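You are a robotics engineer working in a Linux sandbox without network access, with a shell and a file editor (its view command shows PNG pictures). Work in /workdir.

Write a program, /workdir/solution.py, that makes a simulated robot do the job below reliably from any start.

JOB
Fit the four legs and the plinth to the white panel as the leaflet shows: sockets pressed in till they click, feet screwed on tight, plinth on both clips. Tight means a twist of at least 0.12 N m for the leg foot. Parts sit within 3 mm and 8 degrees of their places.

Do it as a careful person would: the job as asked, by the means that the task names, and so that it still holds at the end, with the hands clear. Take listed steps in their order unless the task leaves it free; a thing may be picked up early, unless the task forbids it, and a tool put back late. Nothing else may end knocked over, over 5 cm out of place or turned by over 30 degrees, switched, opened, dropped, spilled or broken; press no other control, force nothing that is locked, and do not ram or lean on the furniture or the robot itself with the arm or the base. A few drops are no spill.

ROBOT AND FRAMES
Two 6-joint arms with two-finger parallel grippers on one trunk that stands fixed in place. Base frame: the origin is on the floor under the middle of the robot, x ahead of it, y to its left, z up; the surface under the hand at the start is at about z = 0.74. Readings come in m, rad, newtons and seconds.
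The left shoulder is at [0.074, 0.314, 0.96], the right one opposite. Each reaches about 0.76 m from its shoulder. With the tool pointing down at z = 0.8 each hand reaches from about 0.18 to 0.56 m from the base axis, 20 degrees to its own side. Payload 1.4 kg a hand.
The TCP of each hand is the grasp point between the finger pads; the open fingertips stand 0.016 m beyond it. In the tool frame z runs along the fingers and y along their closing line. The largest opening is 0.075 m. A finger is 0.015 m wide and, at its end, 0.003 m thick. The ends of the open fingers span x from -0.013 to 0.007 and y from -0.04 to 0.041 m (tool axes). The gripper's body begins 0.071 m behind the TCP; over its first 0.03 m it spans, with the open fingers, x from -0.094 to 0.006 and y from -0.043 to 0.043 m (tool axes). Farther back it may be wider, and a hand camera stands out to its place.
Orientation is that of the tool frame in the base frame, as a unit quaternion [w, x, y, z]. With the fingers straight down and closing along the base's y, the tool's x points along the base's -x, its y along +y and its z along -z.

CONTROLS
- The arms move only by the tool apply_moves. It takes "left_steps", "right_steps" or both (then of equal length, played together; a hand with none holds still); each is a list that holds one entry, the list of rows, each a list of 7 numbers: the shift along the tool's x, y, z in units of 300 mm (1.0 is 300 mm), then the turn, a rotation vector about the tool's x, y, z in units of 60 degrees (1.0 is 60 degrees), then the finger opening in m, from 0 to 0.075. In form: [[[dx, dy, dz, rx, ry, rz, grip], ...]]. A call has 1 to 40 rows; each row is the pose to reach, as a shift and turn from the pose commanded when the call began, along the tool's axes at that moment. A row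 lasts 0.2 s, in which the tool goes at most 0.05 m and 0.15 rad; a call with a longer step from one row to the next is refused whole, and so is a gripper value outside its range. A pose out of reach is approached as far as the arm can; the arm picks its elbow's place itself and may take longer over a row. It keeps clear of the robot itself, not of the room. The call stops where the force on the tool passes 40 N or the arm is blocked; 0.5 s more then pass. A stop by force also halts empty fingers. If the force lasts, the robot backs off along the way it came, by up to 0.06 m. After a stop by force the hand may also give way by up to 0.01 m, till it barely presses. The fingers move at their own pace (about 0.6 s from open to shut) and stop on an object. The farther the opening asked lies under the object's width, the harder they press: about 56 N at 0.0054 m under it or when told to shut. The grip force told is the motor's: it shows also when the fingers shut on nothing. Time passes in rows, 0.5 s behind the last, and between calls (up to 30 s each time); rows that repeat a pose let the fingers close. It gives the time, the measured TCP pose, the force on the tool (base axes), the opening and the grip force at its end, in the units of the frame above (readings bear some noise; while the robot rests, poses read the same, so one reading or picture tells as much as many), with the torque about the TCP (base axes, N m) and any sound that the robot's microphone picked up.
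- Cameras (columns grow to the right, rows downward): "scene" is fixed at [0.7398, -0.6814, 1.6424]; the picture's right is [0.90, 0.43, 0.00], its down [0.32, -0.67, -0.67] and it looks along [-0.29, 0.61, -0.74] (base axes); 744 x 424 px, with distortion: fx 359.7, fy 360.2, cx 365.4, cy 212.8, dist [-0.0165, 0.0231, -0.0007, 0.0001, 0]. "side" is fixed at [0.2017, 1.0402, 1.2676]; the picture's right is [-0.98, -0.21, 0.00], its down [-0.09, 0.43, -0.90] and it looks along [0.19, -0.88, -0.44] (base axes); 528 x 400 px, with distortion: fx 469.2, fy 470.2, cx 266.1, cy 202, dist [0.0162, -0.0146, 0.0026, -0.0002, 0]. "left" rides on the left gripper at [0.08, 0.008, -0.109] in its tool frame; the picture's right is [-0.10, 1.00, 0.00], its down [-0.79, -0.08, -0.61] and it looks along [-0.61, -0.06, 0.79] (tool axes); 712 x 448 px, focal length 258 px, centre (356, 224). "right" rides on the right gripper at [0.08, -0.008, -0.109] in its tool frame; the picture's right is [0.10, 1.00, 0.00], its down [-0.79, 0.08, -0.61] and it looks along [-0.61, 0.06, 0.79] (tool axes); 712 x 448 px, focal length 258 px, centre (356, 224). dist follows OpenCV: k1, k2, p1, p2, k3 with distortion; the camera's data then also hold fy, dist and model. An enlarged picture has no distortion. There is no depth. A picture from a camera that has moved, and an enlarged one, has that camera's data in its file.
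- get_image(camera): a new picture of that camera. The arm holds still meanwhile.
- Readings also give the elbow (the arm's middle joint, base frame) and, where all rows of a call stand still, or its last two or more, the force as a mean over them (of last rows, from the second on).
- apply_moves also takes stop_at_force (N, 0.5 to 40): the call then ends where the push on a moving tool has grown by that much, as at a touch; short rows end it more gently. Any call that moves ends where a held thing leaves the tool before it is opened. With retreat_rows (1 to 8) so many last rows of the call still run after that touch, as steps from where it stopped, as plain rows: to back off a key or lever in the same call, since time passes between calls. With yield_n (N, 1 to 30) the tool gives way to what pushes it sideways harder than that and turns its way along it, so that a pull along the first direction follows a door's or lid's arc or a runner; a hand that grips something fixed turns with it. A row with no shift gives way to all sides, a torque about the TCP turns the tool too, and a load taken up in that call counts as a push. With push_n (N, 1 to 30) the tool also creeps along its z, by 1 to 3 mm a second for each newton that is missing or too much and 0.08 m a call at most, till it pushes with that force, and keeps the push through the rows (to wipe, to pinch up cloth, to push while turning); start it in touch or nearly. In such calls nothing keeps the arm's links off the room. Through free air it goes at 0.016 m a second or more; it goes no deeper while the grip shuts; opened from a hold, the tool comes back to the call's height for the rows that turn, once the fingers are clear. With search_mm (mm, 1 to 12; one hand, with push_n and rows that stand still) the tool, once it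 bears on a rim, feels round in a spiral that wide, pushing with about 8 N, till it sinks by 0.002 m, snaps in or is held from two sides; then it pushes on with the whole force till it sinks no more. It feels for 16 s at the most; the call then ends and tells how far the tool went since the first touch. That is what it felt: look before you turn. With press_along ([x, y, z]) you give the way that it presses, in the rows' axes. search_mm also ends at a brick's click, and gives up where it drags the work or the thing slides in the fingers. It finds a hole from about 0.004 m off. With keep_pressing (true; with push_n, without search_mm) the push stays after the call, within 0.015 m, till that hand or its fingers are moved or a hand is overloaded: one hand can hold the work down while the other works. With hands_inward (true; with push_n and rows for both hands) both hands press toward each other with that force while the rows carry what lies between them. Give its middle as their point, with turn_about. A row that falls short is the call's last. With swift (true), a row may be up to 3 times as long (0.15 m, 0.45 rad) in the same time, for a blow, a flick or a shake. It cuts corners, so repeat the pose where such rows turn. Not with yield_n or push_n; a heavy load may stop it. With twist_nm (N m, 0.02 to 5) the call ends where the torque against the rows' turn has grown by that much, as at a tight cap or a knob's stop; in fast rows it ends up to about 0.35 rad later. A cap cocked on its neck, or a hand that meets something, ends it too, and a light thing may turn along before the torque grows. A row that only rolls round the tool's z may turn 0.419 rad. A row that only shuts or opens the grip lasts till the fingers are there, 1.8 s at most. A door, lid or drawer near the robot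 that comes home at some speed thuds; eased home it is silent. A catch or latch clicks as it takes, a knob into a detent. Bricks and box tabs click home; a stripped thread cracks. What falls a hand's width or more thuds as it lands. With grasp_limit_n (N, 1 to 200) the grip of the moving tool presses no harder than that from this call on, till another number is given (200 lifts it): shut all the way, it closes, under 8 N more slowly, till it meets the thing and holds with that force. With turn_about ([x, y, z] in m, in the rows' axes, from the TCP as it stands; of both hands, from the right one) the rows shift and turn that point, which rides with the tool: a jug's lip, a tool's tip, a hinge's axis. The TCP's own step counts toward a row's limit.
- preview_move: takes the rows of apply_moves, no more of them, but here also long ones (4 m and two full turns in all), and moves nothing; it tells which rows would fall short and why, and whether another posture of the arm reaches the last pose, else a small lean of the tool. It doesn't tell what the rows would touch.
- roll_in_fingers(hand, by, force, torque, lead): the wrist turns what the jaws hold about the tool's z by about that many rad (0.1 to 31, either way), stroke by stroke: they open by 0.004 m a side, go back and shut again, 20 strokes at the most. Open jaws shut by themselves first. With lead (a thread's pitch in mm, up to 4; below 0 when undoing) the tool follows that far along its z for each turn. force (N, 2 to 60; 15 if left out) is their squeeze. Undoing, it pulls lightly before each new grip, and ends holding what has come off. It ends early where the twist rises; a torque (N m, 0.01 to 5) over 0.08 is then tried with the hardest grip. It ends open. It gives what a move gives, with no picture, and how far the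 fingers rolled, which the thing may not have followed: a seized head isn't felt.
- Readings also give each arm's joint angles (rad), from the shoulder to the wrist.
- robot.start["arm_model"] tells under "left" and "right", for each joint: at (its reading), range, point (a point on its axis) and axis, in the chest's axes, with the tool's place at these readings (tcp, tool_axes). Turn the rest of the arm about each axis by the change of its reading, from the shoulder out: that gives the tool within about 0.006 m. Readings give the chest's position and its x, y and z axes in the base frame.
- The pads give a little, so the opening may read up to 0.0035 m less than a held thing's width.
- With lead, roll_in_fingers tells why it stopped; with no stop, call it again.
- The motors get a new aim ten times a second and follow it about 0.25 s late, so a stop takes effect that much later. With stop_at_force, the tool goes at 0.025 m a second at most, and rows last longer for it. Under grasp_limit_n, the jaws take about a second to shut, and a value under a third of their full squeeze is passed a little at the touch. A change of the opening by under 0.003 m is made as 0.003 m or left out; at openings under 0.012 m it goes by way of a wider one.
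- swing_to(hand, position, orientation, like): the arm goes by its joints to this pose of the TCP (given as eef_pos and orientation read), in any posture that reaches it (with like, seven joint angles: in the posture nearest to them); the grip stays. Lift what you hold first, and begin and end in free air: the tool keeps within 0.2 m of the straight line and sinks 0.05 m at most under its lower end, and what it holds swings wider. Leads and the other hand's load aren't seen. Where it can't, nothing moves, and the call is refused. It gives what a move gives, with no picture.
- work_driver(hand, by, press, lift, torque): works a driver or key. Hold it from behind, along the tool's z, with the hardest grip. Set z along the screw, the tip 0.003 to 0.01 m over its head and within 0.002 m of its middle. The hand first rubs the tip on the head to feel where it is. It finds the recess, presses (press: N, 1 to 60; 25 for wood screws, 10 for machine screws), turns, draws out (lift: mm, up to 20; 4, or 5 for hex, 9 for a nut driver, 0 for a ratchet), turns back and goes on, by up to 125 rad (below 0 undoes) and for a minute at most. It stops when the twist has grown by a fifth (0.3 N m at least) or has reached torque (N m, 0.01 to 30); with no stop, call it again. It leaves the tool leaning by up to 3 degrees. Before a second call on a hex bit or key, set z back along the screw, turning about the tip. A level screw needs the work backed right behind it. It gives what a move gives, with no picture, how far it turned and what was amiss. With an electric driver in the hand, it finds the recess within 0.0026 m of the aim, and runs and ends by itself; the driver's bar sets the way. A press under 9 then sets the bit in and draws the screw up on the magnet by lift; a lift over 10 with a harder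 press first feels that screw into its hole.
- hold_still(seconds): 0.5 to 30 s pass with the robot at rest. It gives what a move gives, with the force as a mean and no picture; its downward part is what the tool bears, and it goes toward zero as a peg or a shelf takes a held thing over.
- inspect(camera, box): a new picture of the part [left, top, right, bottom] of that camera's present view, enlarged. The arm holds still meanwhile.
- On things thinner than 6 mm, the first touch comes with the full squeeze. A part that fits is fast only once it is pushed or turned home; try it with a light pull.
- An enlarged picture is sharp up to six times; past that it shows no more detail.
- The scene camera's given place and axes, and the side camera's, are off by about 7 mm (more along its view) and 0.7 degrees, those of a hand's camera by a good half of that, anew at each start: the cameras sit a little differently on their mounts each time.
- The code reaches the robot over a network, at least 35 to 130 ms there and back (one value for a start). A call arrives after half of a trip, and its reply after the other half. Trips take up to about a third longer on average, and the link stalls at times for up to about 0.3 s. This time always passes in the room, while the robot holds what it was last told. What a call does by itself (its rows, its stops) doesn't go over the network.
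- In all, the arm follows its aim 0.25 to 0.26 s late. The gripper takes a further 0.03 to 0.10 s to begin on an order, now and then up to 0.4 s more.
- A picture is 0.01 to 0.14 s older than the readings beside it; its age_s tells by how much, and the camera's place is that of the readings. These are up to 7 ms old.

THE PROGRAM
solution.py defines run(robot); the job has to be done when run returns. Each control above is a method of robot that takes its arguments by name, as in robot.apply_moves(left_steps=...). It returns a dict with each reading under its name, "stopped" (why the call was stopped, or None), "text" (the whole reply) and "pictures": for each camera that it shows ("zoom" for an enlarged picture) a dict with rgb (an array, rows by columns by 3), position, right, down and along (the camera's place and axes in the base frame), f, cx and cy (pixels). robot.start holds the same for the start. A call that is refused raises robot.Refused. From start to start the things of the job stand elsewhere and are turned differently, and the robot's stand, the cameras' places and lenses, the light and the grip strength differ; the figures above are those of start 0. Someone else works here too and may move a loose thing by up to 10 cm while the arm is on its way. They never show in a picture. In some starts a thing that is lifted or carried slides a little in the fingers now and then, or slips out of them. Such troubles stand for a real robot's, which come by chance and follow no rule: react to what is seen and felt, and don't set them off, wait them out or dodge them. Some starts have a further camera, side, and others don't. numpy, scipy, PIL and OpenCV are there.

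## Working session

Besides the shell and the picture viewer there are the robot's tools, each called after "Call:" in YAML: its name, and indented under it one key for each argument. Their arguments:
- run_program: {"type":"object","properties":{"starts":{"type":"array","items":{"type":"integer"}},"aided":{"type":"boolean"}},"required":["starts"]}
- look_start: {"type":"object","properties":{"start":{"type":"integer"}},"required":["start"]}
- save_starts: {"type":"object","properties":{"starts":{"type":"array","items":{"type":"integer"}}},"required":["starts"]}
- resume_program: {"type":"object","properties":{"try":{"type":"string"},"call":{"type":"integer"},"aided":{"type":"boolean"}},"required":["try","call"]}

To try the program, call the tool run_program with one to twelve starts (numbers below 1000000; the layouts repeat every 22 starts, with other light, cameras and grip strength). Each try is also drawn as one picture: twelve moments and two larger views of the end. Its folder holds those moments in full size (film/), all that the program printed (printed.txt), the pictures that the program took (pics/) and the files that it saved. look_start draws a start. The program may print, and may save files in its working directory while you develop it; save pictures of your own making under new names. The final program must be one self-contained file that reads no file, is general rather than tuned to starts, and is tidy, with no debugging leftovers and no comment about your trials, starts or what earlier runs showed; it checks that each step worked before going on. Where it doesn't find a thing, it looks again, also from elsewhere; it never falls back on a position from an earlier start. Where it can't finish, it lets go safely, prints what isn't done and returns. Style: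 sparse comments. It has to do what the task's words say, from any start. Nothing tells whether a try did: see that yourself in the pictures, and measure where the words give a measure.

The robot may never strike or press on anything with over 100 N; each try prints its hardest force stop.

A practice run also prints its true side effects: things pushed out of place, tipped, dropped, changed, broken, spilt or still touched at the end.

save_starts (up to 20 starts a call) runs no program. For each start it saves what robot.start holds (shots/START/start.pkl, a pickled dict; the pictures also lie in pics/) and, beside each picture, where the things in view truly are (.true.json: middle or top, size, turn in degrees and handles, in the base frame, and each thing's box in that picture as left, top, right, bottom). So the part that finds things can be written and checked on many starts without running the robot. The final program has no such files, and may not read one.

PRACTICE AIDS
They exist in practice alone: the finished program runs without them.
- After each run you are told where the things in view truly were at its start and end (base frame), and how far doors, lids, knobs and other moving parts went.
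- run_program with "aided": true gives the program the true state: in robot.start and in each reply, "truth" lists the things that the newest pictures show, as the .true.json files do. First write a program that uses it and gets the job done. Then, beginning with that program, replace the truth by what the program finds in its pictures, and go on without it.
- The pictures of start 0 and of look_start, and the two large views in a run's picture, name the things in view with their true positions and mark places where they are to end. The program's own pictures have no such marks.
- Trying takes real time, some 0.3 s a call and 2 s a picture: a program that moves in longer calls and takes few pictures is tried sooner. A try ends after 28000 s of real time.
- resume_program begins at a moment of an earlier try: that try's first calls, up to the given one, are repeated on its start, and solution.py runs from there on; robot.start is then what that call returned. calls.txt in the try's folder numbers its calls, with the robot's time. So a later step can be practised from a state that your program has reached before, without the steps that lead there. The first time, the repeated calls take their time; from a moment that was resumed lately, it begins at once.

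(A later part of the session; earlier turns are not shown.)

Call:
run_program:
  starts: [3,6]

```text
start 3: the program ran to its end; ended at 131 s after 86 calls; force stops 0; side effects: lg socket0 is still touched; picture: runs/024_start3/film.png
truly, at the start (base frame, m): leg tube middle [0.367, 0.498, 0.803], turned 76.0 degrees; leg tube middle [0.538, 0.553, 0.803], turned -91.0 degrees; leg tube middle [0.558, 0.332, 0.803], turned 159.0 degrees; leg tube middle [0.435, 0.505, 0.803], turned -42.0 degrees; plinth clip middle [0.622, 0.422, 0.748], turned 1.0 degrees; plinth clip middle [0.537, 0.405, 0.748], turned -128.0 degrees; plinth board middle [0.495, -0.309, 0.82], turned 175.0 degrees; leg socket middle [0.293, 0.571, 0.76], turned 16.0 degrees; leg socket middle [0.299, 0.324, 0.761], turned 38.0 degrees; leg socket middle [0.444, 0.414, 0.767], turned -90.0 degrees; leg socket middle [0.3, 0.408, 0.761], turned 172.0 degrees; leg foot middle [0.338, -0.126, 0.762], turned -115.0 degrees; leg foot middle [0.547, -0.414, 0.762], turned -106.0 degrees; leg foot middle [0.337, -0.213, 0.762], turned -71.0 degrees; leg foot middle [0.636, -0.115, 0.762], turned -154.0 degrees; end unit floor middle [0.46, 0.1, 0.749], turned -90.0 degrees
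truly, at the end (base frame, m): leg tube middle [0.367, 0.498, 0.803], turned 76.0 degrees; leg tube middle [0.538, 0.553, 0.803], turned -91.0 degrees; leg tube middle [0.558, 0.332, 0.803], turned 159.0 degrees; leg tube middle [0.435, 0.505, 0.803], turned -42.0 degrees; plinth clip middle [0.622, 0.422, 0.748], turned 1.0 degrees; plinth clip middle [0.537, 0.405, 0.748], turned -128.0 degrees; plinth board middle [0.495, -0.309, 0.82], turned 175.0 degrees; leg socket middle [0.524, 0.002, 0.793], turned -65.0 degrees; leg socket middle [0.299, 0.324, 0.761], turned 38.0 degrees; leg socket middle [0.444, 0.414, 0.767], turned -90.0 degrees; leg socket middle [0.3, 0.408, 0.761], turned 172.0 degrees; leg foot middle [0.338, -0.126, 0.762], turned -115.0 degrees; leg foot middle [0.547, -0.414, 0.762], turned -106.0 degrees; leg foot middle [0.337, -0.213, 0.762], turned -71.0 degrees; leg foot middle [0.636, -0.115, 0.762], turned -154.0 degrees; end unit floor middle [0.46, 0.1, 0.749], turned -90.0 degrees
B,robot,kind)
                           ~~~~~~~~~~~~~~~~~~~~~~^^^^^^
  File "solution.py", line 1512, in fit_socket
    arm, home = self.insert("socket", hole)
                ~~~~~~~~~~~^^^^^^^^^^^^^^^^
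  File "solution.py", line 1497, in insert
    self.enter(arm, mouth, R, 8 * DEG * (kind == "socket"))
    ~~~~~~~~~~^^^^^^^^^^^^^^^^^^^^^^^^^^^^^^^^^^^^^^^^^^^^^
  File "solution.py", line 1470, in enter
    arm.glide(pose(target + 0.006 * arc / arc[2], slanted) @ inv(arm.hold), 0.2)
    ~~~~~~~~~^^^^^^^^^^^^^^^^^^^^^^^^^^^^^^^^^^^^^^^^^^^^^^^^^^^^^^^^^^^^^^^^^^^
  File "solution.py", line 698, in glide
    raise Trouble("a pose is out of reach")
<run_path>.Trouble: a pose is out of reach

5), ('foot', 0.6), ('clip', 0.99), ('clip', 0.98)]
== checkpoint 74 surveyed
##### socket (65, -100)
plan socket value 3.71 left [0.2926 0.5746 0.7591] lean 0 tilt 20 None
relook socket 0.79 178 [-1.2 -0.7  2.9 10.1  2.  -0.2]
grasp miss [ 1.5  0.6 -0.1  0.2  2.2 -2.1] width 0.0418 0.043000000000000003
hold 0.70 192 [ 2.2  0.3 -0.9  6.9  1.6 -3.7]
seat panel 1.00 199 [ 1.1  0.   0.6 -0.7 -1.3  0.3]
hold 0.72 196 [ 0.  -0.  -0.1 -0.3 -0.3  0.1]
seat panel 1.00 161 [ 1.  -0.1  0.  -1.1 -0.4 -0.5]

start 6: the program ran to its end; ended at 208 s after 154 calls; force stops 0; side effects: lg socket2 is still touched; picture: runs/024_start6/film.png
truly, at the start (base frame, m): leg tube middle [0.314, 0.447, 0.803], turned 21.0 degrees; leg tube middle [0.583, 0.369, 0.803], turned -14.0 degrees; leg tube middle [0.452, 0.396, 0.803], turned 18.0 degrees; leg tube middle [0.542, 0.279, 0.803], turned 168.0 degrees; plinth clip middle [0.465, 0.507, 0.748], turned 4.0 degrees; plinth clip middle [0.538, 0.159, 0.748], turned -48.0 degrees; plinth board middle [0.486, -0.499, 0.82], turned 165.0 degrees; leg socket middle [0.223, 0.279, 0.76], turned 113.0 degrees; leg socket middle [0.344, 0.181, 0.767], turned -89.0 degrees; leg socket middle [0.431, 0.271, 0.767], turned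 -89.0 degrees; leg socket middle [0.432, 0.183, 0.767], turned -89.0 degrees; leg foot middle [0.263, -0.291, 0.762], turned 179.0 degrees; leg foot middle [0.365, -0.352, 0.768], turned -88.0 degrees; leg foot middle [0.558, -0.358, 0.762], turned -116.0 degrees; leg foot middle [0.647, -0.216, 0.762], turned -32.0 degrees; end unit floor middle [0.41, -0.05, 0.749], turned -90.0 degrees
truly, at the end (base frame, m): leg tube middle [0.314, 0.447, 0.803], turned 21.0 degrees; leg tube middle [0.583, 0.369, 0.803], turned -14.0 degrees; leg tube middle [0.452, 0.396, 0.803], turned 18.0 degrees; leg tube middle [0.542, 0.279, 0.803], turned 168.0 degrees; plinth clip middle [0.465, 0.507, 0.748], turned 4.0 degrees; plinth clip middle [0.538, 0.159, 0.748], turned -48.0 degrees; plinth board middle [0.486, -0.499, 0.82], turned 165.0 degrees; leg socket middle [0.223, 0.279, 0.76], turned 113.0 degrees; leg socket middle [0.475, -0.15, 0.768], turned -118.0 degrees; leg socket middle [0.316, -0.151, 0.794], turned -150.0 degrees; leg socket middle [0.475, 0.05, 0.768], turned -109.0 degrees; leg foot middle [0.263, -0.291, 0.762], turned 179.0 degrees; leg foot middle [0.365, -0.352, 0.768], turned -88.0 degrees; leg foot middle [0.558, -0.358, 0.762], turned -116.0 degrees; leg foot middle [0.647, -0.216, 0.762], turned -32.0 degrees; end unit floor middle [0.41, -0.05, 0.749], turned -90.0 degrees
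B,robot,kind)
                           ~~~~~~~~~~~~~~~~~~~~~~^^^^^^
  File "solution.py", line 1512, in fit_socket
    arm, home = self.insert("socket", hole)
                ~~~~~~~~~~~^^^^^^^^^^^^^^^^
  File "solution.py", line 1497, in insert
    self.enter(arm, mouth, R, 8 * DEG * (kind == "socket"))
    ~~~~~~~~~~^^^^^^^^^^^^^^^^^^^^^^^^^^^^^^^^^^^^^^^^^^^^^
  File "solution.py", line 1470, in enter
    arm.glide(pose(target + 0.006 * arc / arc[2], slanted) @ inv(arm.hold), 0.2)
    ~~~~~~~~~^^^^^^^^^^^^^^^^^^^^^^^^^^^^^^^^^^^^^^^^^^^^^^^^^^^^^^^^^^^^^^^^^^^
  File "solution.py", line 698, in glide
    raise Trouble("a pose is out of reach")
<run_path>.Trouble: a pose is out of reach

ket 0.71 156 [ 1.   3.2 -1.3  4.6 12.3  0.3]
== checkpoint 142 socket
##### socket (-95, -100)
plan socket value 3.73 left [0.4199 0.2669 0.7657] lean 1 tilt 15 None
relook socket 0.75 167 [ -1.5   0.    1.6  11.1 -18.3  -0.3]
grasp miss [-1.2  2.2  0.3  3.8  1.8 12.9] width 0.0418 0.043000000000000003
hold 0.80 212 [-0.4 -0.1  0.5  4.3  0.6 -1.2]
seat panel 0.94 176 [-0.4 -0.4  0.  -0.1  0.1  4.3]
hold 0.75 199 [ 0.   0.1 -0.  -1.9 -0.5  0.5]
seat panel 0.99 126 [ 0.3  0.6 -0.  -0.3  0.5 -0.4]
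```

```bash
cd /workdir; ls dev runs | head -100; wc -l dev/p*.py; cat dev/build.py
```

```text
dev:
build.py
e1.py
e2.py
e3.py
e4.py
e5.py
e6.py
h.py
lay.py
lib0.py
mont.py
p1_math.py
p2_shapes.py
p3_vision.py
p4_arm.py
p5_room.py
p6_find.py
p7_grasp.py
p8_job.py
p9_steps.py
tools.py
x1.py
x10.py
x11.py
x12.py
x13.py
x14.py
x15.py
x16.py
x17.py
x18.py
x19.py
x2.py
x20.py
x21.py
x3.py
x4.py
x5.py
x6.py
x7.py
x8.py
x9.py

runs:
002_start0
003_start1
004_start1
005_start1
006_start8
007_start2
008_start2
008_start3
008_start9
009_start2
010_start2
011_start2
012_start2
013_start0
013_start8
014_start0
015_start0
016_start0
017_start0
017_start10
017_start13
017_start14
017_start17
017_start19
017_start3
017_start8
018_start0
018_start10
018_start13
018_start19
018_start3
018_start8
019_start3
019_start8
020_start3
020_start8
021_start3
022_start3
023_start8
024_start3
024_start6
  171 dev/p1_math.py
  159 dev/p2_shapes.py
  173 dev/p3_vision.py
  247 dev/p4_arm.py
  102 dev/p5_room.py
  275 dev/p6_find.py
   55 dev/p7_grasp.py
  230 dev/p8_job.py
  127 dev/p9_steps.py
 1539 total
"""python3 dev/build.py [experiment.py]: concatenates the parts into solution.py"""
import glob,sys
parts=sorted(glob.glob('/workdir/dev/p[0-9]*.py'))
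src=''.join(open(f).read() for f in parts)
for extra in sys.argv[1:]: src+='\n\n'+open('/workdir/dev/'+extra).read()
compile(src,'solution.py','exec')
open('/workdir/solution.py','w').write(src);print(len(src.splitlines()),'lines')
```

```bash
cd /workdir/dev; cat p1_math.py p2_shapes.py
```

```text
"""Fits four legs and a plinth to the panel: sockets, tubes, clips, feet, plinth."""
import copy
import functools
import itertools

import cv2
import numpy as np
from scipy import ndimage
from scipy.linalg import block_diag
from scipy.optimize import least_squares
from scipy.spatial import ConvexHull
from scipy.spatial.transform import Rotation

MM = 0.001
DEG = np.pi / 180
TABLE = 0.74
X, Y, Z = np.eye(3)


class Trouble(Exception):
    """A step did not work; it may be tried again."""


class Lost(Trouble):
    """A part is not where it was thought to be."""


class Slipped(Lost):
    """The held part has left the fingers."""


# ---------------------------------------------------------------- poses

def norm(v):
    return np.linalg.norm(v, axis=-1)


def unit(v):
    return v / np.maximum(norm(v), 1e-12)[..., None]


def turn(w):
    return cv2.Rodrigues(np.asarray(w, float))[0]


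def turn_of(R):
    return Rotation.from_matrix(R[..., :3, :3]).as_rotvec()


def pose(p=(0, 0, 0), R=None):
    T = np.eye(4)
    T[:3, 3] = p
    if R is not None:
        T[:3, :3] = R
    return T


def inv(T):
    return pose(-T[:3, :3].T @ T[:3, 3], T[:3, :3].T)


def apply(T, points):
    return np.asarray(points, float) @ T[:3, :3].T + T[:3, 3]


def nudged(T, shift=(0, 0, 0), w=(0, 0, 0)):
    """T shifted and turned about its own origin, along the world's axes."""
    return pose(T[:3, 3] + shift, turn(w) @ T[:3, :3])


def gap(A, B):
    """The shift and turn that take A to B."""
    return np.r_[B[:3, 3] - A[:3, 3], turn_of(B[:3, :3] @ A[:3, :3].T)]


def between(A, B, t):
    d = gap(A, B) * t
    return nudged(A, d[:3], d[3:])


def onto(a, b):
    """The shortest turn that takes direction a to b."""
    c = np.cross(a, b)
    return (unit(c) if norm(c) > 1e-9 else X) * np.arctan2(norm(c), a @ b)


def lean(T):
    return np.arccos(np.clip(T[2, 2], -1, 1))


def wrap(angle):
    return (angle + np.pi) % (2 * np.pi) - np.pi


def ring(n):
    t = np.arange(n) * 2 * np.pi / n
    return np.c_[np.cos(t), np.sin(t), np.zeros(n)]


# ---------------------------------------------------------------- arm kinematics

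DOWN = np.diag([-1.0, 1.0, -1.0])
LINKS = np.array([[0, 0, 0], [0.02, 0, 0], [0, 0, 0.264], [0.245, 0, 0.06], [0, 0, -0.074], [0, 0, 0]])
AXES = [2, 1, 1, 1, 0, 2]
TCP = np.array([0.044, 0, 0.1663])
LOW = np.array([-2.0, -1.1, -1.17, -2.9, -1.4, -1.95])
HIGH = np.array([2.0, 1.9, 1.36, -0.15, 1.4, 1.95])
STIFFNESS = np.array([80.0, 80, 80, 10, 10, 10])


def pointing(heading, tilt=0.0):
    """Tool axes with the fingers down, then tilted up toward the heading."""
    return turn(Z * heading) @ turn(-Y * tilt) @ DOWN


def chain(base, q):
    """Tool poses, joint places and joint axes for joint angles q (..., 6)."""
    q = np.asarray(q, float)
    R = np.broadcast_to(np.eye(3), q.shape[:-1] + (3, 3)).copy()
    p = base
    places, axes = [], []
    for i, k in enumerate(AXES):
        p = p + R @ LINKS[i]
        places.append(p)
        axes.append(R[..., k].copy())
        c, s = np.cos(q[..., i, None]), np.sin(q[..., i, None])
        a, b = R[..., (k + 1) % 3].copy(), R[..., (k + 2) % 3].copy()
        R[..., (k + 1) % 3], R[..., (k + 2) % 3] = c * a + s * b, c * b - s * a
    T = np.zeros(q.shape[:-1] + (4, 4))
    T[..., :3, :3] = R @ DOWN
    T[..., :3, 3] = p + T[..., :3, :3] @ TCP
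    T[..., 3, 3] = 1
    return T, np.stack(places, -2), np.stack(axes, -2)


def joints_for(base, T):
    """Joint angles for tool poses T (..., 4, 4); NaN out of reach."""
    R = T[..., :3, :3]
    w = T[..., :3, 3] - R @ TCP - base
    yaw = np.arctan2(w[..., 1], w[..., 0])
    c, s = np.cos(yaw)[..., None], np.sin(yaw)[..., None]
    M = R @ DOWN
    m0, m1 = c * M[..., 0, :] + s * M[..., 1, :], c * M[..., 1, :] - s * M[..., 0, :]
    pitch = np.arctan2(m0[..., 2], M[..., 2, 2])
    r = np.hypot(w[..., 0], w[..., 1]) - LINKS[1, 0] - LINKS[4, 2] * np.sin(pitch)
    h = w[..., 2] - LINKS[4, 2] * np.cos(pitch)
    upper, fore = norm(LINKS[2:4])
    cos = (r * r + h * h - upper ** 2 - fore ** 2) / (2 * upper * fore)
    bend = np.arccos(np.where(abs(cos) <= 1, cos, np.nan))
    shoulder = np.arctan2(r, h) - np.arctan2(fore * np.sin(bend), upper + fore * cos)
    elbow = bend - np.arctan2(LINKS[3, 0], LINKS[3, 2])
    return np.stack([yaw, shoulder, elbow, pitch - shoulder - elbow,
                     np.arcsin(np.clip(-m1[..., 2], -1, 1)), np.arctan2(m1[..., 0], m1[..., 1])], -1)


def slack(q):
    """How far the joints stay from their ends; below zero where q can't be had."""
    return np.nan_to_num(np.minimum(q - LOW, HIGH - q), nan=-9.0).min(-1)


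def own_weight(base, q):
    """Rough torque of the arm's own weight on each joint."""
    T, places, axes = chain(base, q)
    middles = [(places[..., i, :] + places[..., i + 1, :]) / 2 for i in (1, 2, 3, 4)]
    middles.append(places[..., 5, :] + 0.07 * T[..., :3, 2])
    torque = np.zeros(np.shape(q))
    for i, (weight, middle) in enumerate(zip((14.4, 9.6, 4.6, 3.9, 5.9), middles), 2):
        arm = middle[..., None, :] - places[..., :i, :]
        torque[..., :i] += weight * (arm[..., 0] * axes[..., :i, 1] - arm[..., 1] * axes[..., :i, 0])
    return torque


# ---------------------------------------------------------------- shapes

BLACK, GREY, IVORY = np.array([80.0, 79, 84]), np.array([118.0, 118, 124]), np.array([235.0, 226, 196])
WHITE, BLUE, GREEN = np.array([240.0, 238, 232]), np.array([65.0, 95, 170]), np.array([175.0, 195, 165])
WOOD, HOLE = np.array([165.0, 140, 102]), np.array([85.0, 65, 45])


class Round:
    """A cylinder or sleeve on the z axis; sizes in mm."""

    def __init__(self, low, high, outer, colour, inner=0.0, at=(0, 0)):
        self.low, self.high, self.outer, self.inner = (v * MM for v in (low, high, outer, inner))
        self.colour, self.side, self.at = colour, colour * 0.55, np.r_[at, 0] * MM

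    def hit(self, o, d):
        """Distance along each ray from o, the surface's normal, and how much light gets there."""
        o = o - self.at
        a, b = (d[:, :2] ** 2).sum(1) + 1e-12, d[:, :2] @ o[:2]

        def span(r):
            root = b * b - a * (o[:2] @ o[:2] - r * r)
            root = np.sqrt(np.where(root > 0, root, np.nan))
            return (-b - root) / a, (-b + root) / a

        t0, t1 = (self.low - o[2]) / (d[:, 2] + 1e-12), (self.high - o[2]) / (d[:, 2] + 1e-12)
        near, far = span(self.outer)
        cap = np.minimum(t0, t1)
        t, out = np.maximum(near, cap), np.minimum(far, np.maximum(t0, t1))
        wall, bore = near > cap, np.zeros(len(d), bool)
        if self.inner:
            near, far = span(self.inner)
            bore = (near < t) & (far > t)
            t = np.where(bore, far, t)
        t = np.where((t < out) & (t > 0), t, np.inf)
        radial = unit((o + np.minimum(t, 9)[:, None] * d) * [1, 1, 0]) * np.where(bore, -1, 1)[:, None]
        return t, np.where((wall | bore)[:, None], radial, -np.sign(d[:, 2:]) * Z), np.where(bore, 0.7, 1.0)

    def edges(self, eye, step):
        points, tangents = [], []
        heights = (self.high, self.low) if self.high - self.low > MM else (self.high,)
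        for r in filter(None, (self.outer, self.inner)):
            c = ring(int(np.clip(2 * np.pi * r / step, 14, 90)))
            points += [c * r + Z * z for z in heights]
            tangents += [np.cross(Z, c)] * len(heights)
        eye = (eye - self.at) * [1, 1, 0]
        if norm(eye) > self.outer and self.high - self.low > 2 * step:
            z = np.arange(self.low + step, self.high - step / 2, step)[:, None]
            for sign in (1, -1):
                points.append(turn(Z * sign * np.arccos(self.outer / norm(eye))) @ unit(eye) * self.outer + z * Z)
                tangents.append(Z + 0 * z)
        return np.vstack(points) + self.at, np.vstack(tangents)

    def distance(self, p):
        r = np.hypot(p[..., 0] - self.at[0], p[..., 1] - self.at[1]) - self.outer
        h = np.maximum(self.low - p[..., 2], p[..., 2] - self.high)
        return np.hypot(np.maximum(r, 0), np.maximum(h, 0)) + np.minimum(np.maximum(r, h), 0)

    @functools.cache
    def skin(self, step):
        heights = np.linspace(self.low, self.high, int((self.high - self.low) / step) + 2)
        return np.vstack([ring(14) * self.outer + Z * z for z in heights]) + self.at


class Block:
    """The convex hull of some corners; sizes in mm."""

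    def __init__(self, corners, colour, side=None):
        self.corners = np.array(corners, float) * MM
        self.colour, self.side = colour, colour * 0.6 if side is None else side
        self.planes = np.unique(ConvexHull(self.corners).equations.round(7) + 0.0, axis=0)
        on = abs(self.corners @ self.planes[:, :3].T + self.planes[:, 3]) < 1e-6
        self.lines = [(self.corners[i], self.corners[j]) for i, j in itertools.combinations(range(len(on)), 2)
                      if (on[i] & on[j]).sum() > 1]
        self.known = {}

    def hit(self, o, d):
        rate = d @ self.planes[:, :3].T + 1e-12
        t = -(self.planes[:, :3] @ o + self.planes[:, 3]) / rate
        entry = np.where(rate < 0, t, -np.inf)
        near, far = entry.max(1), np.where(rate > 0, t, np.inf).min(1)
        return np.where((near < far) & (near > 0), near, np.inf), self.planes[entry.argmax(1), :3], np.ones(len(d))

    def edges(self, eye, step):
        if step not in self.known:
            points, tangents = [np.zeros((0, 3))], [np.zeros((0, 3))]
            for a, b in self.lines:
                n = min(int(norm(b - a) / step + 0.5), 50)
                points.append(a + (np.arange(n)[:, None] + 1) / (n + 1) * (b - a))
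                tangents.append(np.tile(unit(b - a), (n, 1)))
            self.known[step] = np.vstack(points), np.vstack(tangents)
        return self.known[step]

    def distance(self, p):
        return (p @ self.planes[:, :3].T + self.planes[:, 3]).max(-1)

    def skin(self, step):
        return np.vstack([self.corners, self.edges(None, step)[0]])


def box(x, y, z, colour=BLACK, side=None):
    return Block(list(itertools.product(x, y, z)), colour, side)


class Body:
    """A rigid thing: its kind, its solids and its pose."""

    def __init__(self, kind, T, solids=None):
        self.kind, self.T, self.solids = kind, T, solids or SHAPES[kind]
        self.fitted = False
        self.points = np.vstack([s.skin(10 * MM) for s in self.solids])
        self.centre = (self.points.min(0) + self.points.max(0)) / 2
        self.radius = norm(self.points - self.centre).max()

    @property
    def middle(self):
        return apply(self.T, self.centre)

    def distance(self, points):
        local = apply(inv(self.T), points)
        return np.min([s.distance(local) for s in self.solids], 0)


HOLES = [(65, 100), (65, -100), (-95, 100), (-95, -100)]
PEG, SOCKET_FLOOR, SOCKET_TOP, TUBE_TOP, CLIP_TOP, STEM, FOOT_TOP = 11, 15, 41, 126, 16, 24, 44
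SLOT_HEIGHT, PLINTH_TOP = 40, 145

SHAPES = {
    "panel": [box((-135, 135), (-150, 150), (-18, 0), WHITE, WOOD * 0.9),
              box((123, 133), (-148, 148), (0, 0.02), BLUE)] + [Round(0, 0.02, 7.7, HOLE, at=at) for at in HOLES],
    "socket": [Round(0, PEG, 7, BLACK), Round(PEG, SOCKET_FLOOR, 27.9, BLACK),
               Round(SOCKET_FLOOR, SOCKET_TOP, 21.45, BLACK, 18.4)],
    "tube": [Round(0, 94, 16.9, BLACK), Round(94, TUBE_TOP, 16.9, BLACK, 11.65)],
    "clip": [Round(0, CLIP_TOP, 21, IVORY, 18.5), box((20, 31.5), (-4, 4), (0, CLIP_TOP), IVORY),
             Block([(x, s * y, z) for x in (31.5, 34.5) for s in (1, -1)
                    for y, z in ((5, 0), (10, 5), (10, 11), (5, 16))], IVORY)],
    "foot": [Round(0, STEM, 9.6, BLACK), Round(STEM, 32, 15, BLACK), Round(32, FOOT_TOP, 25.5, GREY)],
    "plinth": [box((0, 16), (-150, 150), (0, PLINTH_TOP), GREEN)] + [
        box(x, (c + s * y0, c + s * y1), (SLOT_HEIGHT - h, SLOT_HEIGHT + h))
        for c in (100, -100) for s in (1, -1)
        for x, y0, y1, h in (((-7.8, -5.2), 5.6, 14.2, 17.7), ((-5.2, 0), 11.5, 14.2, 17.7),
                             ((-1.3, 0), 14.2, 25.8, 9.8))],
    "block": [box((-77, 77), (-77, 77), (0, 18), WOOD)],
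    "high block": [box((-77, 77), (-77, 77), (0, 24), WOOD)],
    "rest": [box((-31, 47), (-62, 62), (-8, 28), WOOD)],
}


def fingers(width, grow=0.0):
    """The two fingers in the tool frame, each in a lower and an upper piece."""
    sections = ((16, -6, 3), (-25, -32, 11), (-48, -55, 20), (-58, -93, 25), (-71, -93, 25))
    return [Block([(x, s * y, z + (grow if z > 0 else 0)) for z, back, thick in piece
                   for x in (7 + grow, back - grow) for y in (width / 2 / MM - grow, width / 2 / MM + thick + grow)],
                  BLACK * 0.7) for s in (1, -1) for piece in (sections[:3], sections[2:])]


HOUSING = [box((-94, 7), (-46, 46), (-101, -68)), Round(-200, -101, 31, BLACK, at=(-44, 0))]
CAMERA_ARM = [box((72, 104), (-20, 20), (-135, -103)), box((-15, 72), (-12, 12), (-124, -113))]
```

```bash
cd /workdir/dev; cat p3_vision.py p4_arm.py
```

```text
# ---------------------------------------------------------------- pictures and model fitting

class View:
    """A picture, its camera's pose, and the bodies of the robot that hide a part of it."""

    def __init__(self, picture, T, hidden=()):
        self.rgb, self.T, self.hidden = np.asarray(picture["rgb"]), T, list(hidden)
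        self.f, self.centre = picture["f"], np.array([picture["cx"], picture["cy"]]) - PIXEL_ORIGIN
        self.size = np.array(self.rgb.shape[1::-1])

    @property
    def eye(self):
        return self.T[:3, 3]

    def covered(self, bodies):
        """The pixels in which the bodies lie."""
        mask = np.zeros(self.rgb.shape[:2], np.uint8)
        for body in bodies:
            for solid in body.solids:
                pixels, depth = self.project(apply(body.T, solid.skin(10 * MM)))
                if (depth > 0.01).sum() > 2:
                    cv2.fillConvexPoly(mask, cv2.convexHull(np.int32(8 * pixels[depth > 0.01])), 1, shift=3)
        return mask

    def uncovered(self, bodies=()):
        return 1 - cv2.dilate(self.covered(self.hidden + list(bodies)), np.ones((5, 5), np.uint8))

    def from_above(self, image, grid):
        """The image's values on a level grid of points; zero where the picture doesn't show them."""
        corner = np.array([grid[0, 1] - grid[0, 0], grid[1, 0] - grid[0, 0], grid[0, 0] - self.eye])
        lens = np.array([[self.f, 0, self.centre[0]], [0, self.f, self.centre[1]], [0, 0, 1]])
        values = cv2.warpPerspective(image, lens @ (corner @ self.T[:3, :3]).T, grid.shape[1::-1],
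                                     flags=cv2.INTER_NEAREST | cv2.WARP_INVERSE_MAP)
        x, y, z = grid[:, :1, 0] - self.eye[0], grid[:1, :, 1] - self.eye[1], grid[0, 0, 2] - self.eye[2]
        ahead = x * self.T[0, 2] + y * self.T[1, 2] + z * self.T[2, 2]
        values[(ahead < 0.03) | (x * x + y * y + z * z > 0.65 ** 2)] = 0
        return values

    def project(self, points):
        p = (np.asarray(points) - self.eye) @ self.T[:3, :3]
        return self.centre + self.f * p[..., :2] / np.maximum(p[..., 2:], 1e-3), p[..., 2]

    def rays(self, pixels):
        return unit(np.c_[(pixels - self.centre) / self.f, np.ones(len(pixels))]) @ self.T[:3, :3].T

    def inside(self, pixels, border=1):
        return ((pixels >= border) & (pixels < self.size - 1 - border)).all(-1)

    def shows(self, points, others=()):
        """Which points lie in the picture with nothing in front of them."""
        pixels, depth = self.project(points)
        front = trace(self.eye, unit(points - self.eye), self.hidden + list(others))[0]
        return self.inside(pixels) & (depth > 0.02) & (front > norm(points - self.eye))


PIXEL_ORIGIN = 0.5


def trace(eye, rays, bodies):
    """For each ray the distance to the first body, that body's number and its expected colour."""
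    depth, owner, colour = np.full(len(rays), np.inf), np.full(len(rays), -1), np.tile(WOOD, (len(rays), 1))
    for k, body in enumerate(bodies):
        to = body.middle - eye
        near = np.flatnonzero((to @ to - np.maximum(rays @ to, 0) ** 2) < body.radius ** 2 * 1.1)
        if not len(near):
            continue
        R = body.T[:3, :3]
        o, d = (eye - body.T[:3, 3]) @ R, rays[near] @ R
        for solid in body.solids:
            t, normal, light = solid.hit(o, d)
            first = t < depth[near]
            if first.any():
                up = np.clip(normal[first] @ R[2], -0.2, 1)[:, None]
                i = near[first]
                depth[i], owner[i] = t[first], k
                colour[i] = (solid.side + up * (solid.colour - solid.side)) * light[first, None]
    return depth, owner, colour


def expected_edges(body, view, others, step, outline):
    """The body's edge points that should show: places, pixels, normals and colour steps across them."""
    local_eye = apply(inv(body.T), view.eye)
    points, tangents = (np.vstack(v) for v in zip(*(s.edges(local_eye, step) for s in body.solids)))
    points, tangents = apply(body.T, points), tangents @ body.T[:3, :3].T
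    pixels, depth = view.project(points)
    keep = view.inside(pixels, 4) & (depth > 0.03)
    points, tangents, pixels, depth = points[keep], tangents[keep], pixels[keep], depth[keep]
    normals = unit(view.project(points + 1e-5 * tangents)[0] - pixels)[:, ::-1] * [1, -1]
    aside = normals * (0.12 * MM * view.f / depth)[:, None]
    bodies = [body] + list(others) + view.hidden
    far, owner, colour = trace(view.eye, view.rays(np.vstack([pixels - aside, pixels + aside])), bodies)
    far, owner, colour = far.reshape(2, -1), owner.reshape(2, -1), colour.reshape(2, -1, 3)
    behind = far - norm(points - view.eye)
    change = np.log(colour[1] + 10) - np.log(colour[0] + 10)
    keep = (owner == 0).any(0) & (behind > -MM).any(0) & (owner <= len(others)).all(0) & (norm(change) > 0.3)
    if outline:
        keep &= norm(change) > 0.8
    return points[keep], pixels[keep], normals[keep], change[keep]


def find_edges(view, pixels, normals, change, reach):
    """How far along its normal each expected edge lies in the picture, and how plain it is there."""
    pitch = max(0.5, reach / 20)
    s = np.arange(-int(reach / pitch) - 5, int(reach / pitch) + 6) * pitch
    along = normals[:, ::-1] * [1, -1]
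    profile = 0
    for side in (-1.0, 0.0, 1.0):
        at = ((pixels + side * along)[:, None] + s[:, None] * normals[:, None]).astype(np.float32)
        profile = profile + cv2.remap(view.rgb, at, None, cv2.INTER_LINEAR, borderMode=cv2.BORDER_REPLICATE) / 3.0
    way = unit(change)[:, None]
    level = (np.log(profile + 10) * way).sum(2)
    rise = level[:, 6:] - level[:, :-6]
    peak = (rise[:, 1:-1] >= rise[:, :-2]) & (rise[:, 1:-1] >= rise[:, 2:])
    merit = np.minimum(rise[:, 1:-1] / norm(change)[:, None], 0.5) * peak * (1 - 0.5 * (s[4:-4] / s[-4]) ** 2)
    best, rows = merit.argmax(1), np.arange(len(pixels))
    level = (profile ** EDGE_POWER * way).sum(2)
    slope = (level[:, 2:] - level[:, :-2])[rows[:, None], best[:, None] + np.arange(7)]
    weight = np.maximum(slope - 0.5 * slope.max(1, keepdims=True), 0) + 1e-9
    offset = s[best + 4] + (weight * np.arange(-3, 4)).sum(1) / weight.sum(1) * pitch
    return offset, merit[rows, best]


EDGE_POWER = 1.0


def refine(body, views, doubt, others=(), reaches=(6, 3, 1.5, 1), play=0.01, step=2.5 * MM):
    """Fits the body's pose to its edges in the views, each of which may be off by about play (mm).

    doubt is the spread of the pose that the body has now (mm and degrees, world axes) or its 6 x 6 information.
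    Returns the share of the expected edges that were found in place, their number and the fit's information.
    """
    prior, views, n = body.T.copy(), [copy.copy(view) for view in views], 2 * len(views)
    if np.ndim(doubt) == 1:
        doubt = np.diag((np.array(doubt) * np.repeat([MM, DEG], 3)) ** -2.0)
    doubt = block_diag(doubt, np.eye(n) / (play * MM) ** 2)
    found, count, information, slid = 0.0, 0, np.zeros((6, 6)), np.zeros(n)
    sizes = [view.f / norm(body.middle - view.eye) for view in views]
    for reach in reaches:
        rows = []
        for k, view in enumerate(views):
            points, pixels, normals, change = expected_edges(body, view, others, step, reach > 4)
            if len(points):
                p = (points - view.eye) @ view.T[:3, :3]
                scale = view.f / p[:, 2]
                miss, merit = find_edges(view, pixels, normals, change, max(2.0, reach * MM * np.median(scale)))
                across = np.c_[normals, -(normals * p[:, :2]).sum(1) / p[:, 2]] * scale[:, None] @ view.T[:3, :3].T
                J = np.c_[across, np.cross(points - body.T[:3, 3], across), normals * sizes[k] @ np.eye(2, n, 2 * k)]
                rows.append((J, miss, merit > 0.1, scale, norm(change) > 0.8))
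        if not rows:
            return 0.0, 0, information[:6, :6]
        J, miss, plain, scale, strong = (np.concatenate(v) for v in zip(*rows))
        noise = 0.3 + 0.12 * MM * scale
        d, pull = np.zeros(6 + n), doubt @ np.r_[gap(body.T, prior), -slid]
        for soft in (1.0, 0.7, 0.45, 0.3, 0.2, 0.2):
            width = np.maximum(noise * 1.5, soft * reach * MM * scale)
            weight = plain / (1 + ((miss - J @ d) / width) ** 2) ** 2 / (noise + width / 3) ** 2 / 4
            information = J.T @ (J * weight[:, None])
            d = np.linalg.solve(information + doubt, J.T @ (weight * miss) + pull)
        body.T, slid = nudged(body.T, d[:3], d[3:6]), slid + d[6:]
        for view, size, shift in zip(views, sizes, d[6:].reshape(-1, 2)):
            view.centre = view.centre + size * shift
        agree = plain & (abs(miss - J @ d) < 2.2 * noise)
        count, weight = int(agree.sum()), np.where(strong, 1, 0.15)
        found = agree @ weight / weight.sum()
    return found, count, information[:6, :6]


def hinged(body, frame, spreads):
    """Information on the body's pose from spreads (mm, degrees) along and about a frame's axes."""
    lever = block_diag(frame[:3, :3].T, frame[:3, :3].T)
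    lever[:3, 3:] = frame[:3, :3].T @ np.cross(frame[:3, 3] - body.T[:3, 3], np.eye(3))
    return lever.T @ np.diag((np.array(spreads) * np.repeat([MM, DEG], 3)) ** -2.0) @ lever


# ---------------------------------------------------------------- one arm

FRICTION = np.array([3, 13, 15, 11, 9, 9]) * 1e-3
# Spread of what the readings miss: joint zeros, flex, play, base shift and tilt, camera shift and turn.
READING_ERRORS = np.array([20, 20, 20, 60, 50, 50, 0.01, 2, 3, 10, 20, 0.01, 2, 1, 1, 1, 1.5, 1.5,
                           12, 12, 5, 6, 10, 0.01, 4, 4, 4, 10, 10, 10]) * 1e-3
WIDEST = 0.075


def camera_pose(picture):
    axes = np.array([picture["right"], picture["down"], picture["along"]]).T
    return pose(picture["position"], Rotation.from_matrix(axes).as_matrix())


class Arm:
    """Moves one arm in true room coordinates and takes pictures with its camera."""

    def __init__(self, robot, side):
        self.robot, self.side, self.sign = robot, side, 1 if side == "left" else -1
        self.base = np.array([0.06, 0.3 * self.sign, 0.96])
        self.errors, self.sightings = np.zeros(len(READING_ERRORS)), []
        self.q, self.way, self.aim = None, np.zeros(6), None
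        self.lag = {1: FRICTION.copy(), -1: -FRICTION}
        self.held, self.grip = None, WIDEST
        self.note(robot.start)
        self.lens = robot.start["pictures"][side]
        camera, tool = camera_pose(self.lens), chain(self.base, self.q)[0]
        self.mount = pose([0.08, 0.008 * self.sign, -0.1095], (inv(tool) @ camera)[:3, :3])
        self.skew = (tool @ self.mount)[:3, 3] - camera[:3, 3]

    def note(self, reply):
        self.reply, self.width = reply, reply[self.side + "_gripper_width"]
        self.force = np.array(reply[self.side + "_contact_force"])
        R = Rotation.from_quat(np.roll(reply[self.side + "_orientation"], -1)).as_matrix()
        self.arrive(pose(reply[self.side + "_eef_pos"], R))

    def arrive(self, T):
        q = joints_for(self.base, T)
        if np.isfinite(q).all():
            if self.q is not None:
                self.way = np.where(abs(q - self.q) > 0.006, np.sign(q - self.q), self.way)
            self.q = q

    # The true hand differs from the readings; a few pictures of the panel tell how.

    def truly(self, q, way=0.0, errors=None):
        e = self.errors if errors is None else errors
        q = q + e[:6] + e[6:12] * own_weight(self.base, q) + e[12:18] * way
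        return pose(self.base + e[18:21], turn(e[21:24])) @ chain(np.zeros(3), q)[0]

    def joints(self, T):
        e = self.errors
        q = joints_for(np.zeros(3), inv(pose(self.base + e[18:21], turn(e[21:24]))) @ T) - e[:6]
        return q - e[6:12] * own_weight(self.base, q)

    def true_mount(self, errors=None):
        e = self.errors if errors is None else errors
        return nudged(self.mount, e[24:27], e[27:30])

    @property
    def T(self):
        return self.truly(self.q, self.way)

    def calibrate(self, panel, movable):
        """Fits the reading errors to the sightings of the panel, and its place too if it is movable."""
        q, way, seen, root = (np.array(v) for v in zip(*self.sightings))

        def placed(x):
            return nudged(panel.T, x[-3:] * [1, 1, 0], Z * x[-1]) if movable else panel.T

        def misses(x):
            errors = x[:-3] * READING_ERRORS
            found, P = self.truly(q, way, errors) @ self.true_mount(errors) @ seen, placed(x)
            miss = np.c_[found[:, :3, 3] - P[:3, 3], turn_of(found[:, :3, :3] @ P[:3, :3].T)]
            miss = (root @ miss[..., None]).ravel()
            return np.r_[miss / (1 + miss ** 2 / 9) ** 0.25, x]

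        x = least_squares(misses, np.r_[self.errors / READING_ERRORS, 0, 0, 0], method="lm").x
        self.errors, panel.T = x[:-3] * READING_ERRORS, placed(x)

    # Pictures.

    def own_bodies(self, T):
        return [Body("hand", T, fingers(self.width, 1.5)), Body("hand", T, HOUSING)]

    def look(self, points=None):
        """A picture from the hand, enlarged round the points if some are given."""
        if points is None:
            picture = self.robot.get_image(camera=self.side)["pictures"][self.side]
        else:
            whole = View(self.lens, self.T @ self.true_mount())
            pixels = whole.project(points)[0]
            low, high = np.clip([pixels.min(0), pixels.max(0)], 0, whole.size)
            half = whole.size * np.clip(((high - low) / whole.size).max(), 1 / 6, 1) / 2
            middle = np.clip((low + high) / 2, half, whole.size - half)
            frame = [int(round(v)) for v in (*(middle - half), *(middle + half))]
            picture = self.robot.inspect(camera=self.side, box=frame)["pictures"]["zoom"]
        self.arrive(nudged(camera_pose(picture), self.skew) @ inv(self.mount))
        view = View(picture, self.T @ self.true_mount(), self.own_bodies(self.T))
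        view.q, view.way, view.width = self.q, self.way, self.width
        return view

    # Motion.

    def call(self, name, **arguments):
        try:
            self.note(getattr(self.robot, name)(**arguments))
        except self.robot.Refused as refusal:
            raise Trouble(f"{name} was refused: {refusal}") from None
        stopped = self.reply["stopped"] or ("fell short" if " short" in self.reply["text"] else "")
        if stopped:
            self.aim = None
        if "left the tool" in stopped:
            raise Slipped("a part slipped out of the fingers")
        return stopped

    def take_aim(self):
        """Makes the command known again after a stop."""
        T = chain(self.base, self.q)[0]
        try:
            self.call("swing_to", hand=self.side, position=T[:3, 3].tolist(),
                      orientation=np.roll(Rotation.from_matrix(T[:3, :3]).as_quat(), 1).tolist())
        except Slipped:
            raise
        except Trouble:
            pass
        self.aim = joints_for(self.base, T)

    def command(self, aims, grip=None, **options):
        """Sends one row for each set of joint angles; tells why the arm stopped early, if it did."""
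        if self.aim is None:
            self.take_aim()
        self.grip = self.grip if grip is None else grip
        aims = np.array(aims)
        while len(aims):
            steps = inv(chain(self.base, self.aim)[0]) @ chain(self.base, aims[:40])[0]
            turns = turn_of(steps)
            n = max(1, int(np.cumprod(norm(turns) < 1.5).sum()))
            rows = np.c_[steps[:n, :3, 3] / 0.3, turns[:n] / (60 * DEG), np.full(n, self.grip)]
            stopped = self.call("apply_moves", **{self.side + "_steps": [rows.tolist()]}, **options)
            if stopped:
                return stopped
            self.aim, aims = aims[n - 1], aims[n:]
        return ""

    def paced(self, path, speed):
        """Rows along a path of joint angles that start and end gently."""
        path = np.array(path)
        dense = np.vstack([np.linspace(a, b, 12, endpoint=False) for a, b in zip(path, path[1:])] + [path[-1:]])
        T = chain(self.base, dense)[0]
        shifts = norm(np.diff(T[:, :3, 3], axis=0))
        turns = norm(turn_of(T[1:, :3, :3] @ T[:-1, :3, :3].transpose(0, 2, 1)))
        length = np.r_[0, np.cumsum(np.maximum(shifts / 0.042, turns / 0.125) / speed + 1e-9)]
        n = int(np.ceil(length[-1] + 0.8)) if length[-1] > 0.5 else 1
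        strides = np.r_[0.6, np.ones(n - 2), 0.6] if n > 1 else np.ones(1)
        at = np.cumsum(strides) / strides.sum() * length[-1]
        return np.array([np.interp(at, length, joint) for joint in dense.T]).T

    def follow(self, path, speed=1.0, grip=None, **options):
        """Leads the joints along a path, with the command far enough ahead to beat their friction."""
        if self.aim is None:
            self.take_aim()
        start = stuck = self.q
        aims, lead, way = [self.aim], self.aim - self.q, np.zeros(6)
        for q in self.paced([self.q, *path], speed * 0.9):
            moves = abs(q - stuck) > 0.002
            way, stuck = np.where(moves, np.sign(q - stuck), way), np.where(moves, q, stuck)
            lead = np.where(moves, np.where(way > 0, self.lag[1], self.lag[-1]), lead)
            aims.append(stuck + lead)
        aims = [row for a, b in zip(aims, aims[1:]) for row in self.split(a, b)]
        stopped = self.command(aims, grip, **options)
        if stopped and not options:
            raise Trouble(f"the {self.side} arm was stopped: {stopped}")
        if not stopped:
            for sign, lag in self.lag.items():
                lag += ((way == sign) & (sign * (self.q - start) > 0.05)) * 0.25 * np.clip(
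                    self.aim - self.q - lag, -0.008, 0.008)
        return stopped

    def split(self, a, b):
        step = gap(*chain(self.base, [a, b])[0])
        return np.linspace(a, b, int(max(norm(step[:3]) / 0.047, norm(step[3:]) / 0.135)) + 2)[1:]

    def line(self, T, start=None):
        """Joint angles along the straight way to T."""
        start = self.T if start is None else start
        n = int(norm(gap(start, T) * np.repeat([1, 0.2], 3)) / 0.02) + 1
        return self.joints(np.array([between(start, T, (i + 1) / n) for i in range(n)]))

    def glide(self, T, speed=0.5, grip=None, **options):
        path = self.line(T, self.truly(self.q))
        if slack(path).min() < -0.06:
            raise Trouble("a pose is out of reach")
        return self.follow(path, speed, grip, **options)

    def work_fingers(self, grip):
        if self.aim is None:
            self.take_aim()
        self.command([self.aim] * 2, grip)

    # Fine work with the end of the held part.

    @property
    def tip(self):
        return (self.T @ self.hold)[:3, 3]

    def rates(self):
        """How the tip shifts with each joint."""
        T, places, axes = chain(self.base, self.q)
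        return np.cross(axes, (T @ self.hold)[:3, 3] - places).T

    def trim(self, target):
        """Turns the wrist, whose steps are the finest, till the shoulder alone would lower the tip onto the target."""
        last = np.zeros(6)
        for _ in range(5):
            J = self.rates()
            onto_level = (np.eye(3) - np.outer(J[:, 1], Z) / J[2, 1])[:2]
            miss = onto_level @ (target - self.tip)
            log("trim", miss * 1e3, (self.tip - target)[2] * 1e3)
            if norm(miss) < 0.5 * MM:
                break
            step, aim = np.zeros(6), self.aim.copy()
            step[3:5] = np.linalg.solve(onto_level @ J[:, 3:5], miss)
            for k in np.flatnonzero(abs(step) > 0.0012):
                fresh = self.q[k] + step[k] + 0.5 * self.lag[np.sign(step[k])][k]
                aim[k] = aim[k] + step[k] if step[k] * last[k] > 0 else fresh
            self.command(np.linspace(self.aim, aim, 3)[1:])
            last = step

    def lower(self, level):
        """Brings the tip to the level by the shoulder alone."""
        self.follow([self.q + np.eye(6)[1] * (level - self.tip[2]) / self.rates()[2, 1]], 0.2)

    def bear(self, T, force, rows=3):
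        """Commands the held part to T, and so much farther that its tip pushes with the force."""
        if self.aim is None:
            self.take_aim()
        aim = self.joints(T @ inv(self.hold)) + self.rates().T @ force / STIFFNESS
        aim += (abs(aim - self.q) > 0.002) * np.where(aim > self.q, self.lag[1], self.lag[-1]) * [1, 1, 1, 0.5, 0.5, 0.5]
        rows = np.linspace(self.aim, aim, rows + 1)
        if slack(aim) < -0.15 or self.command([row for a, b in zip(rows, rows[1:]) for row in self.split(a, b)]):
            raise Trouble("the arm can't press there")

    def heard(self, sound):
        return any(line.startswith("heard") and sound in line for line in self.reply["text"].splitlines())
```

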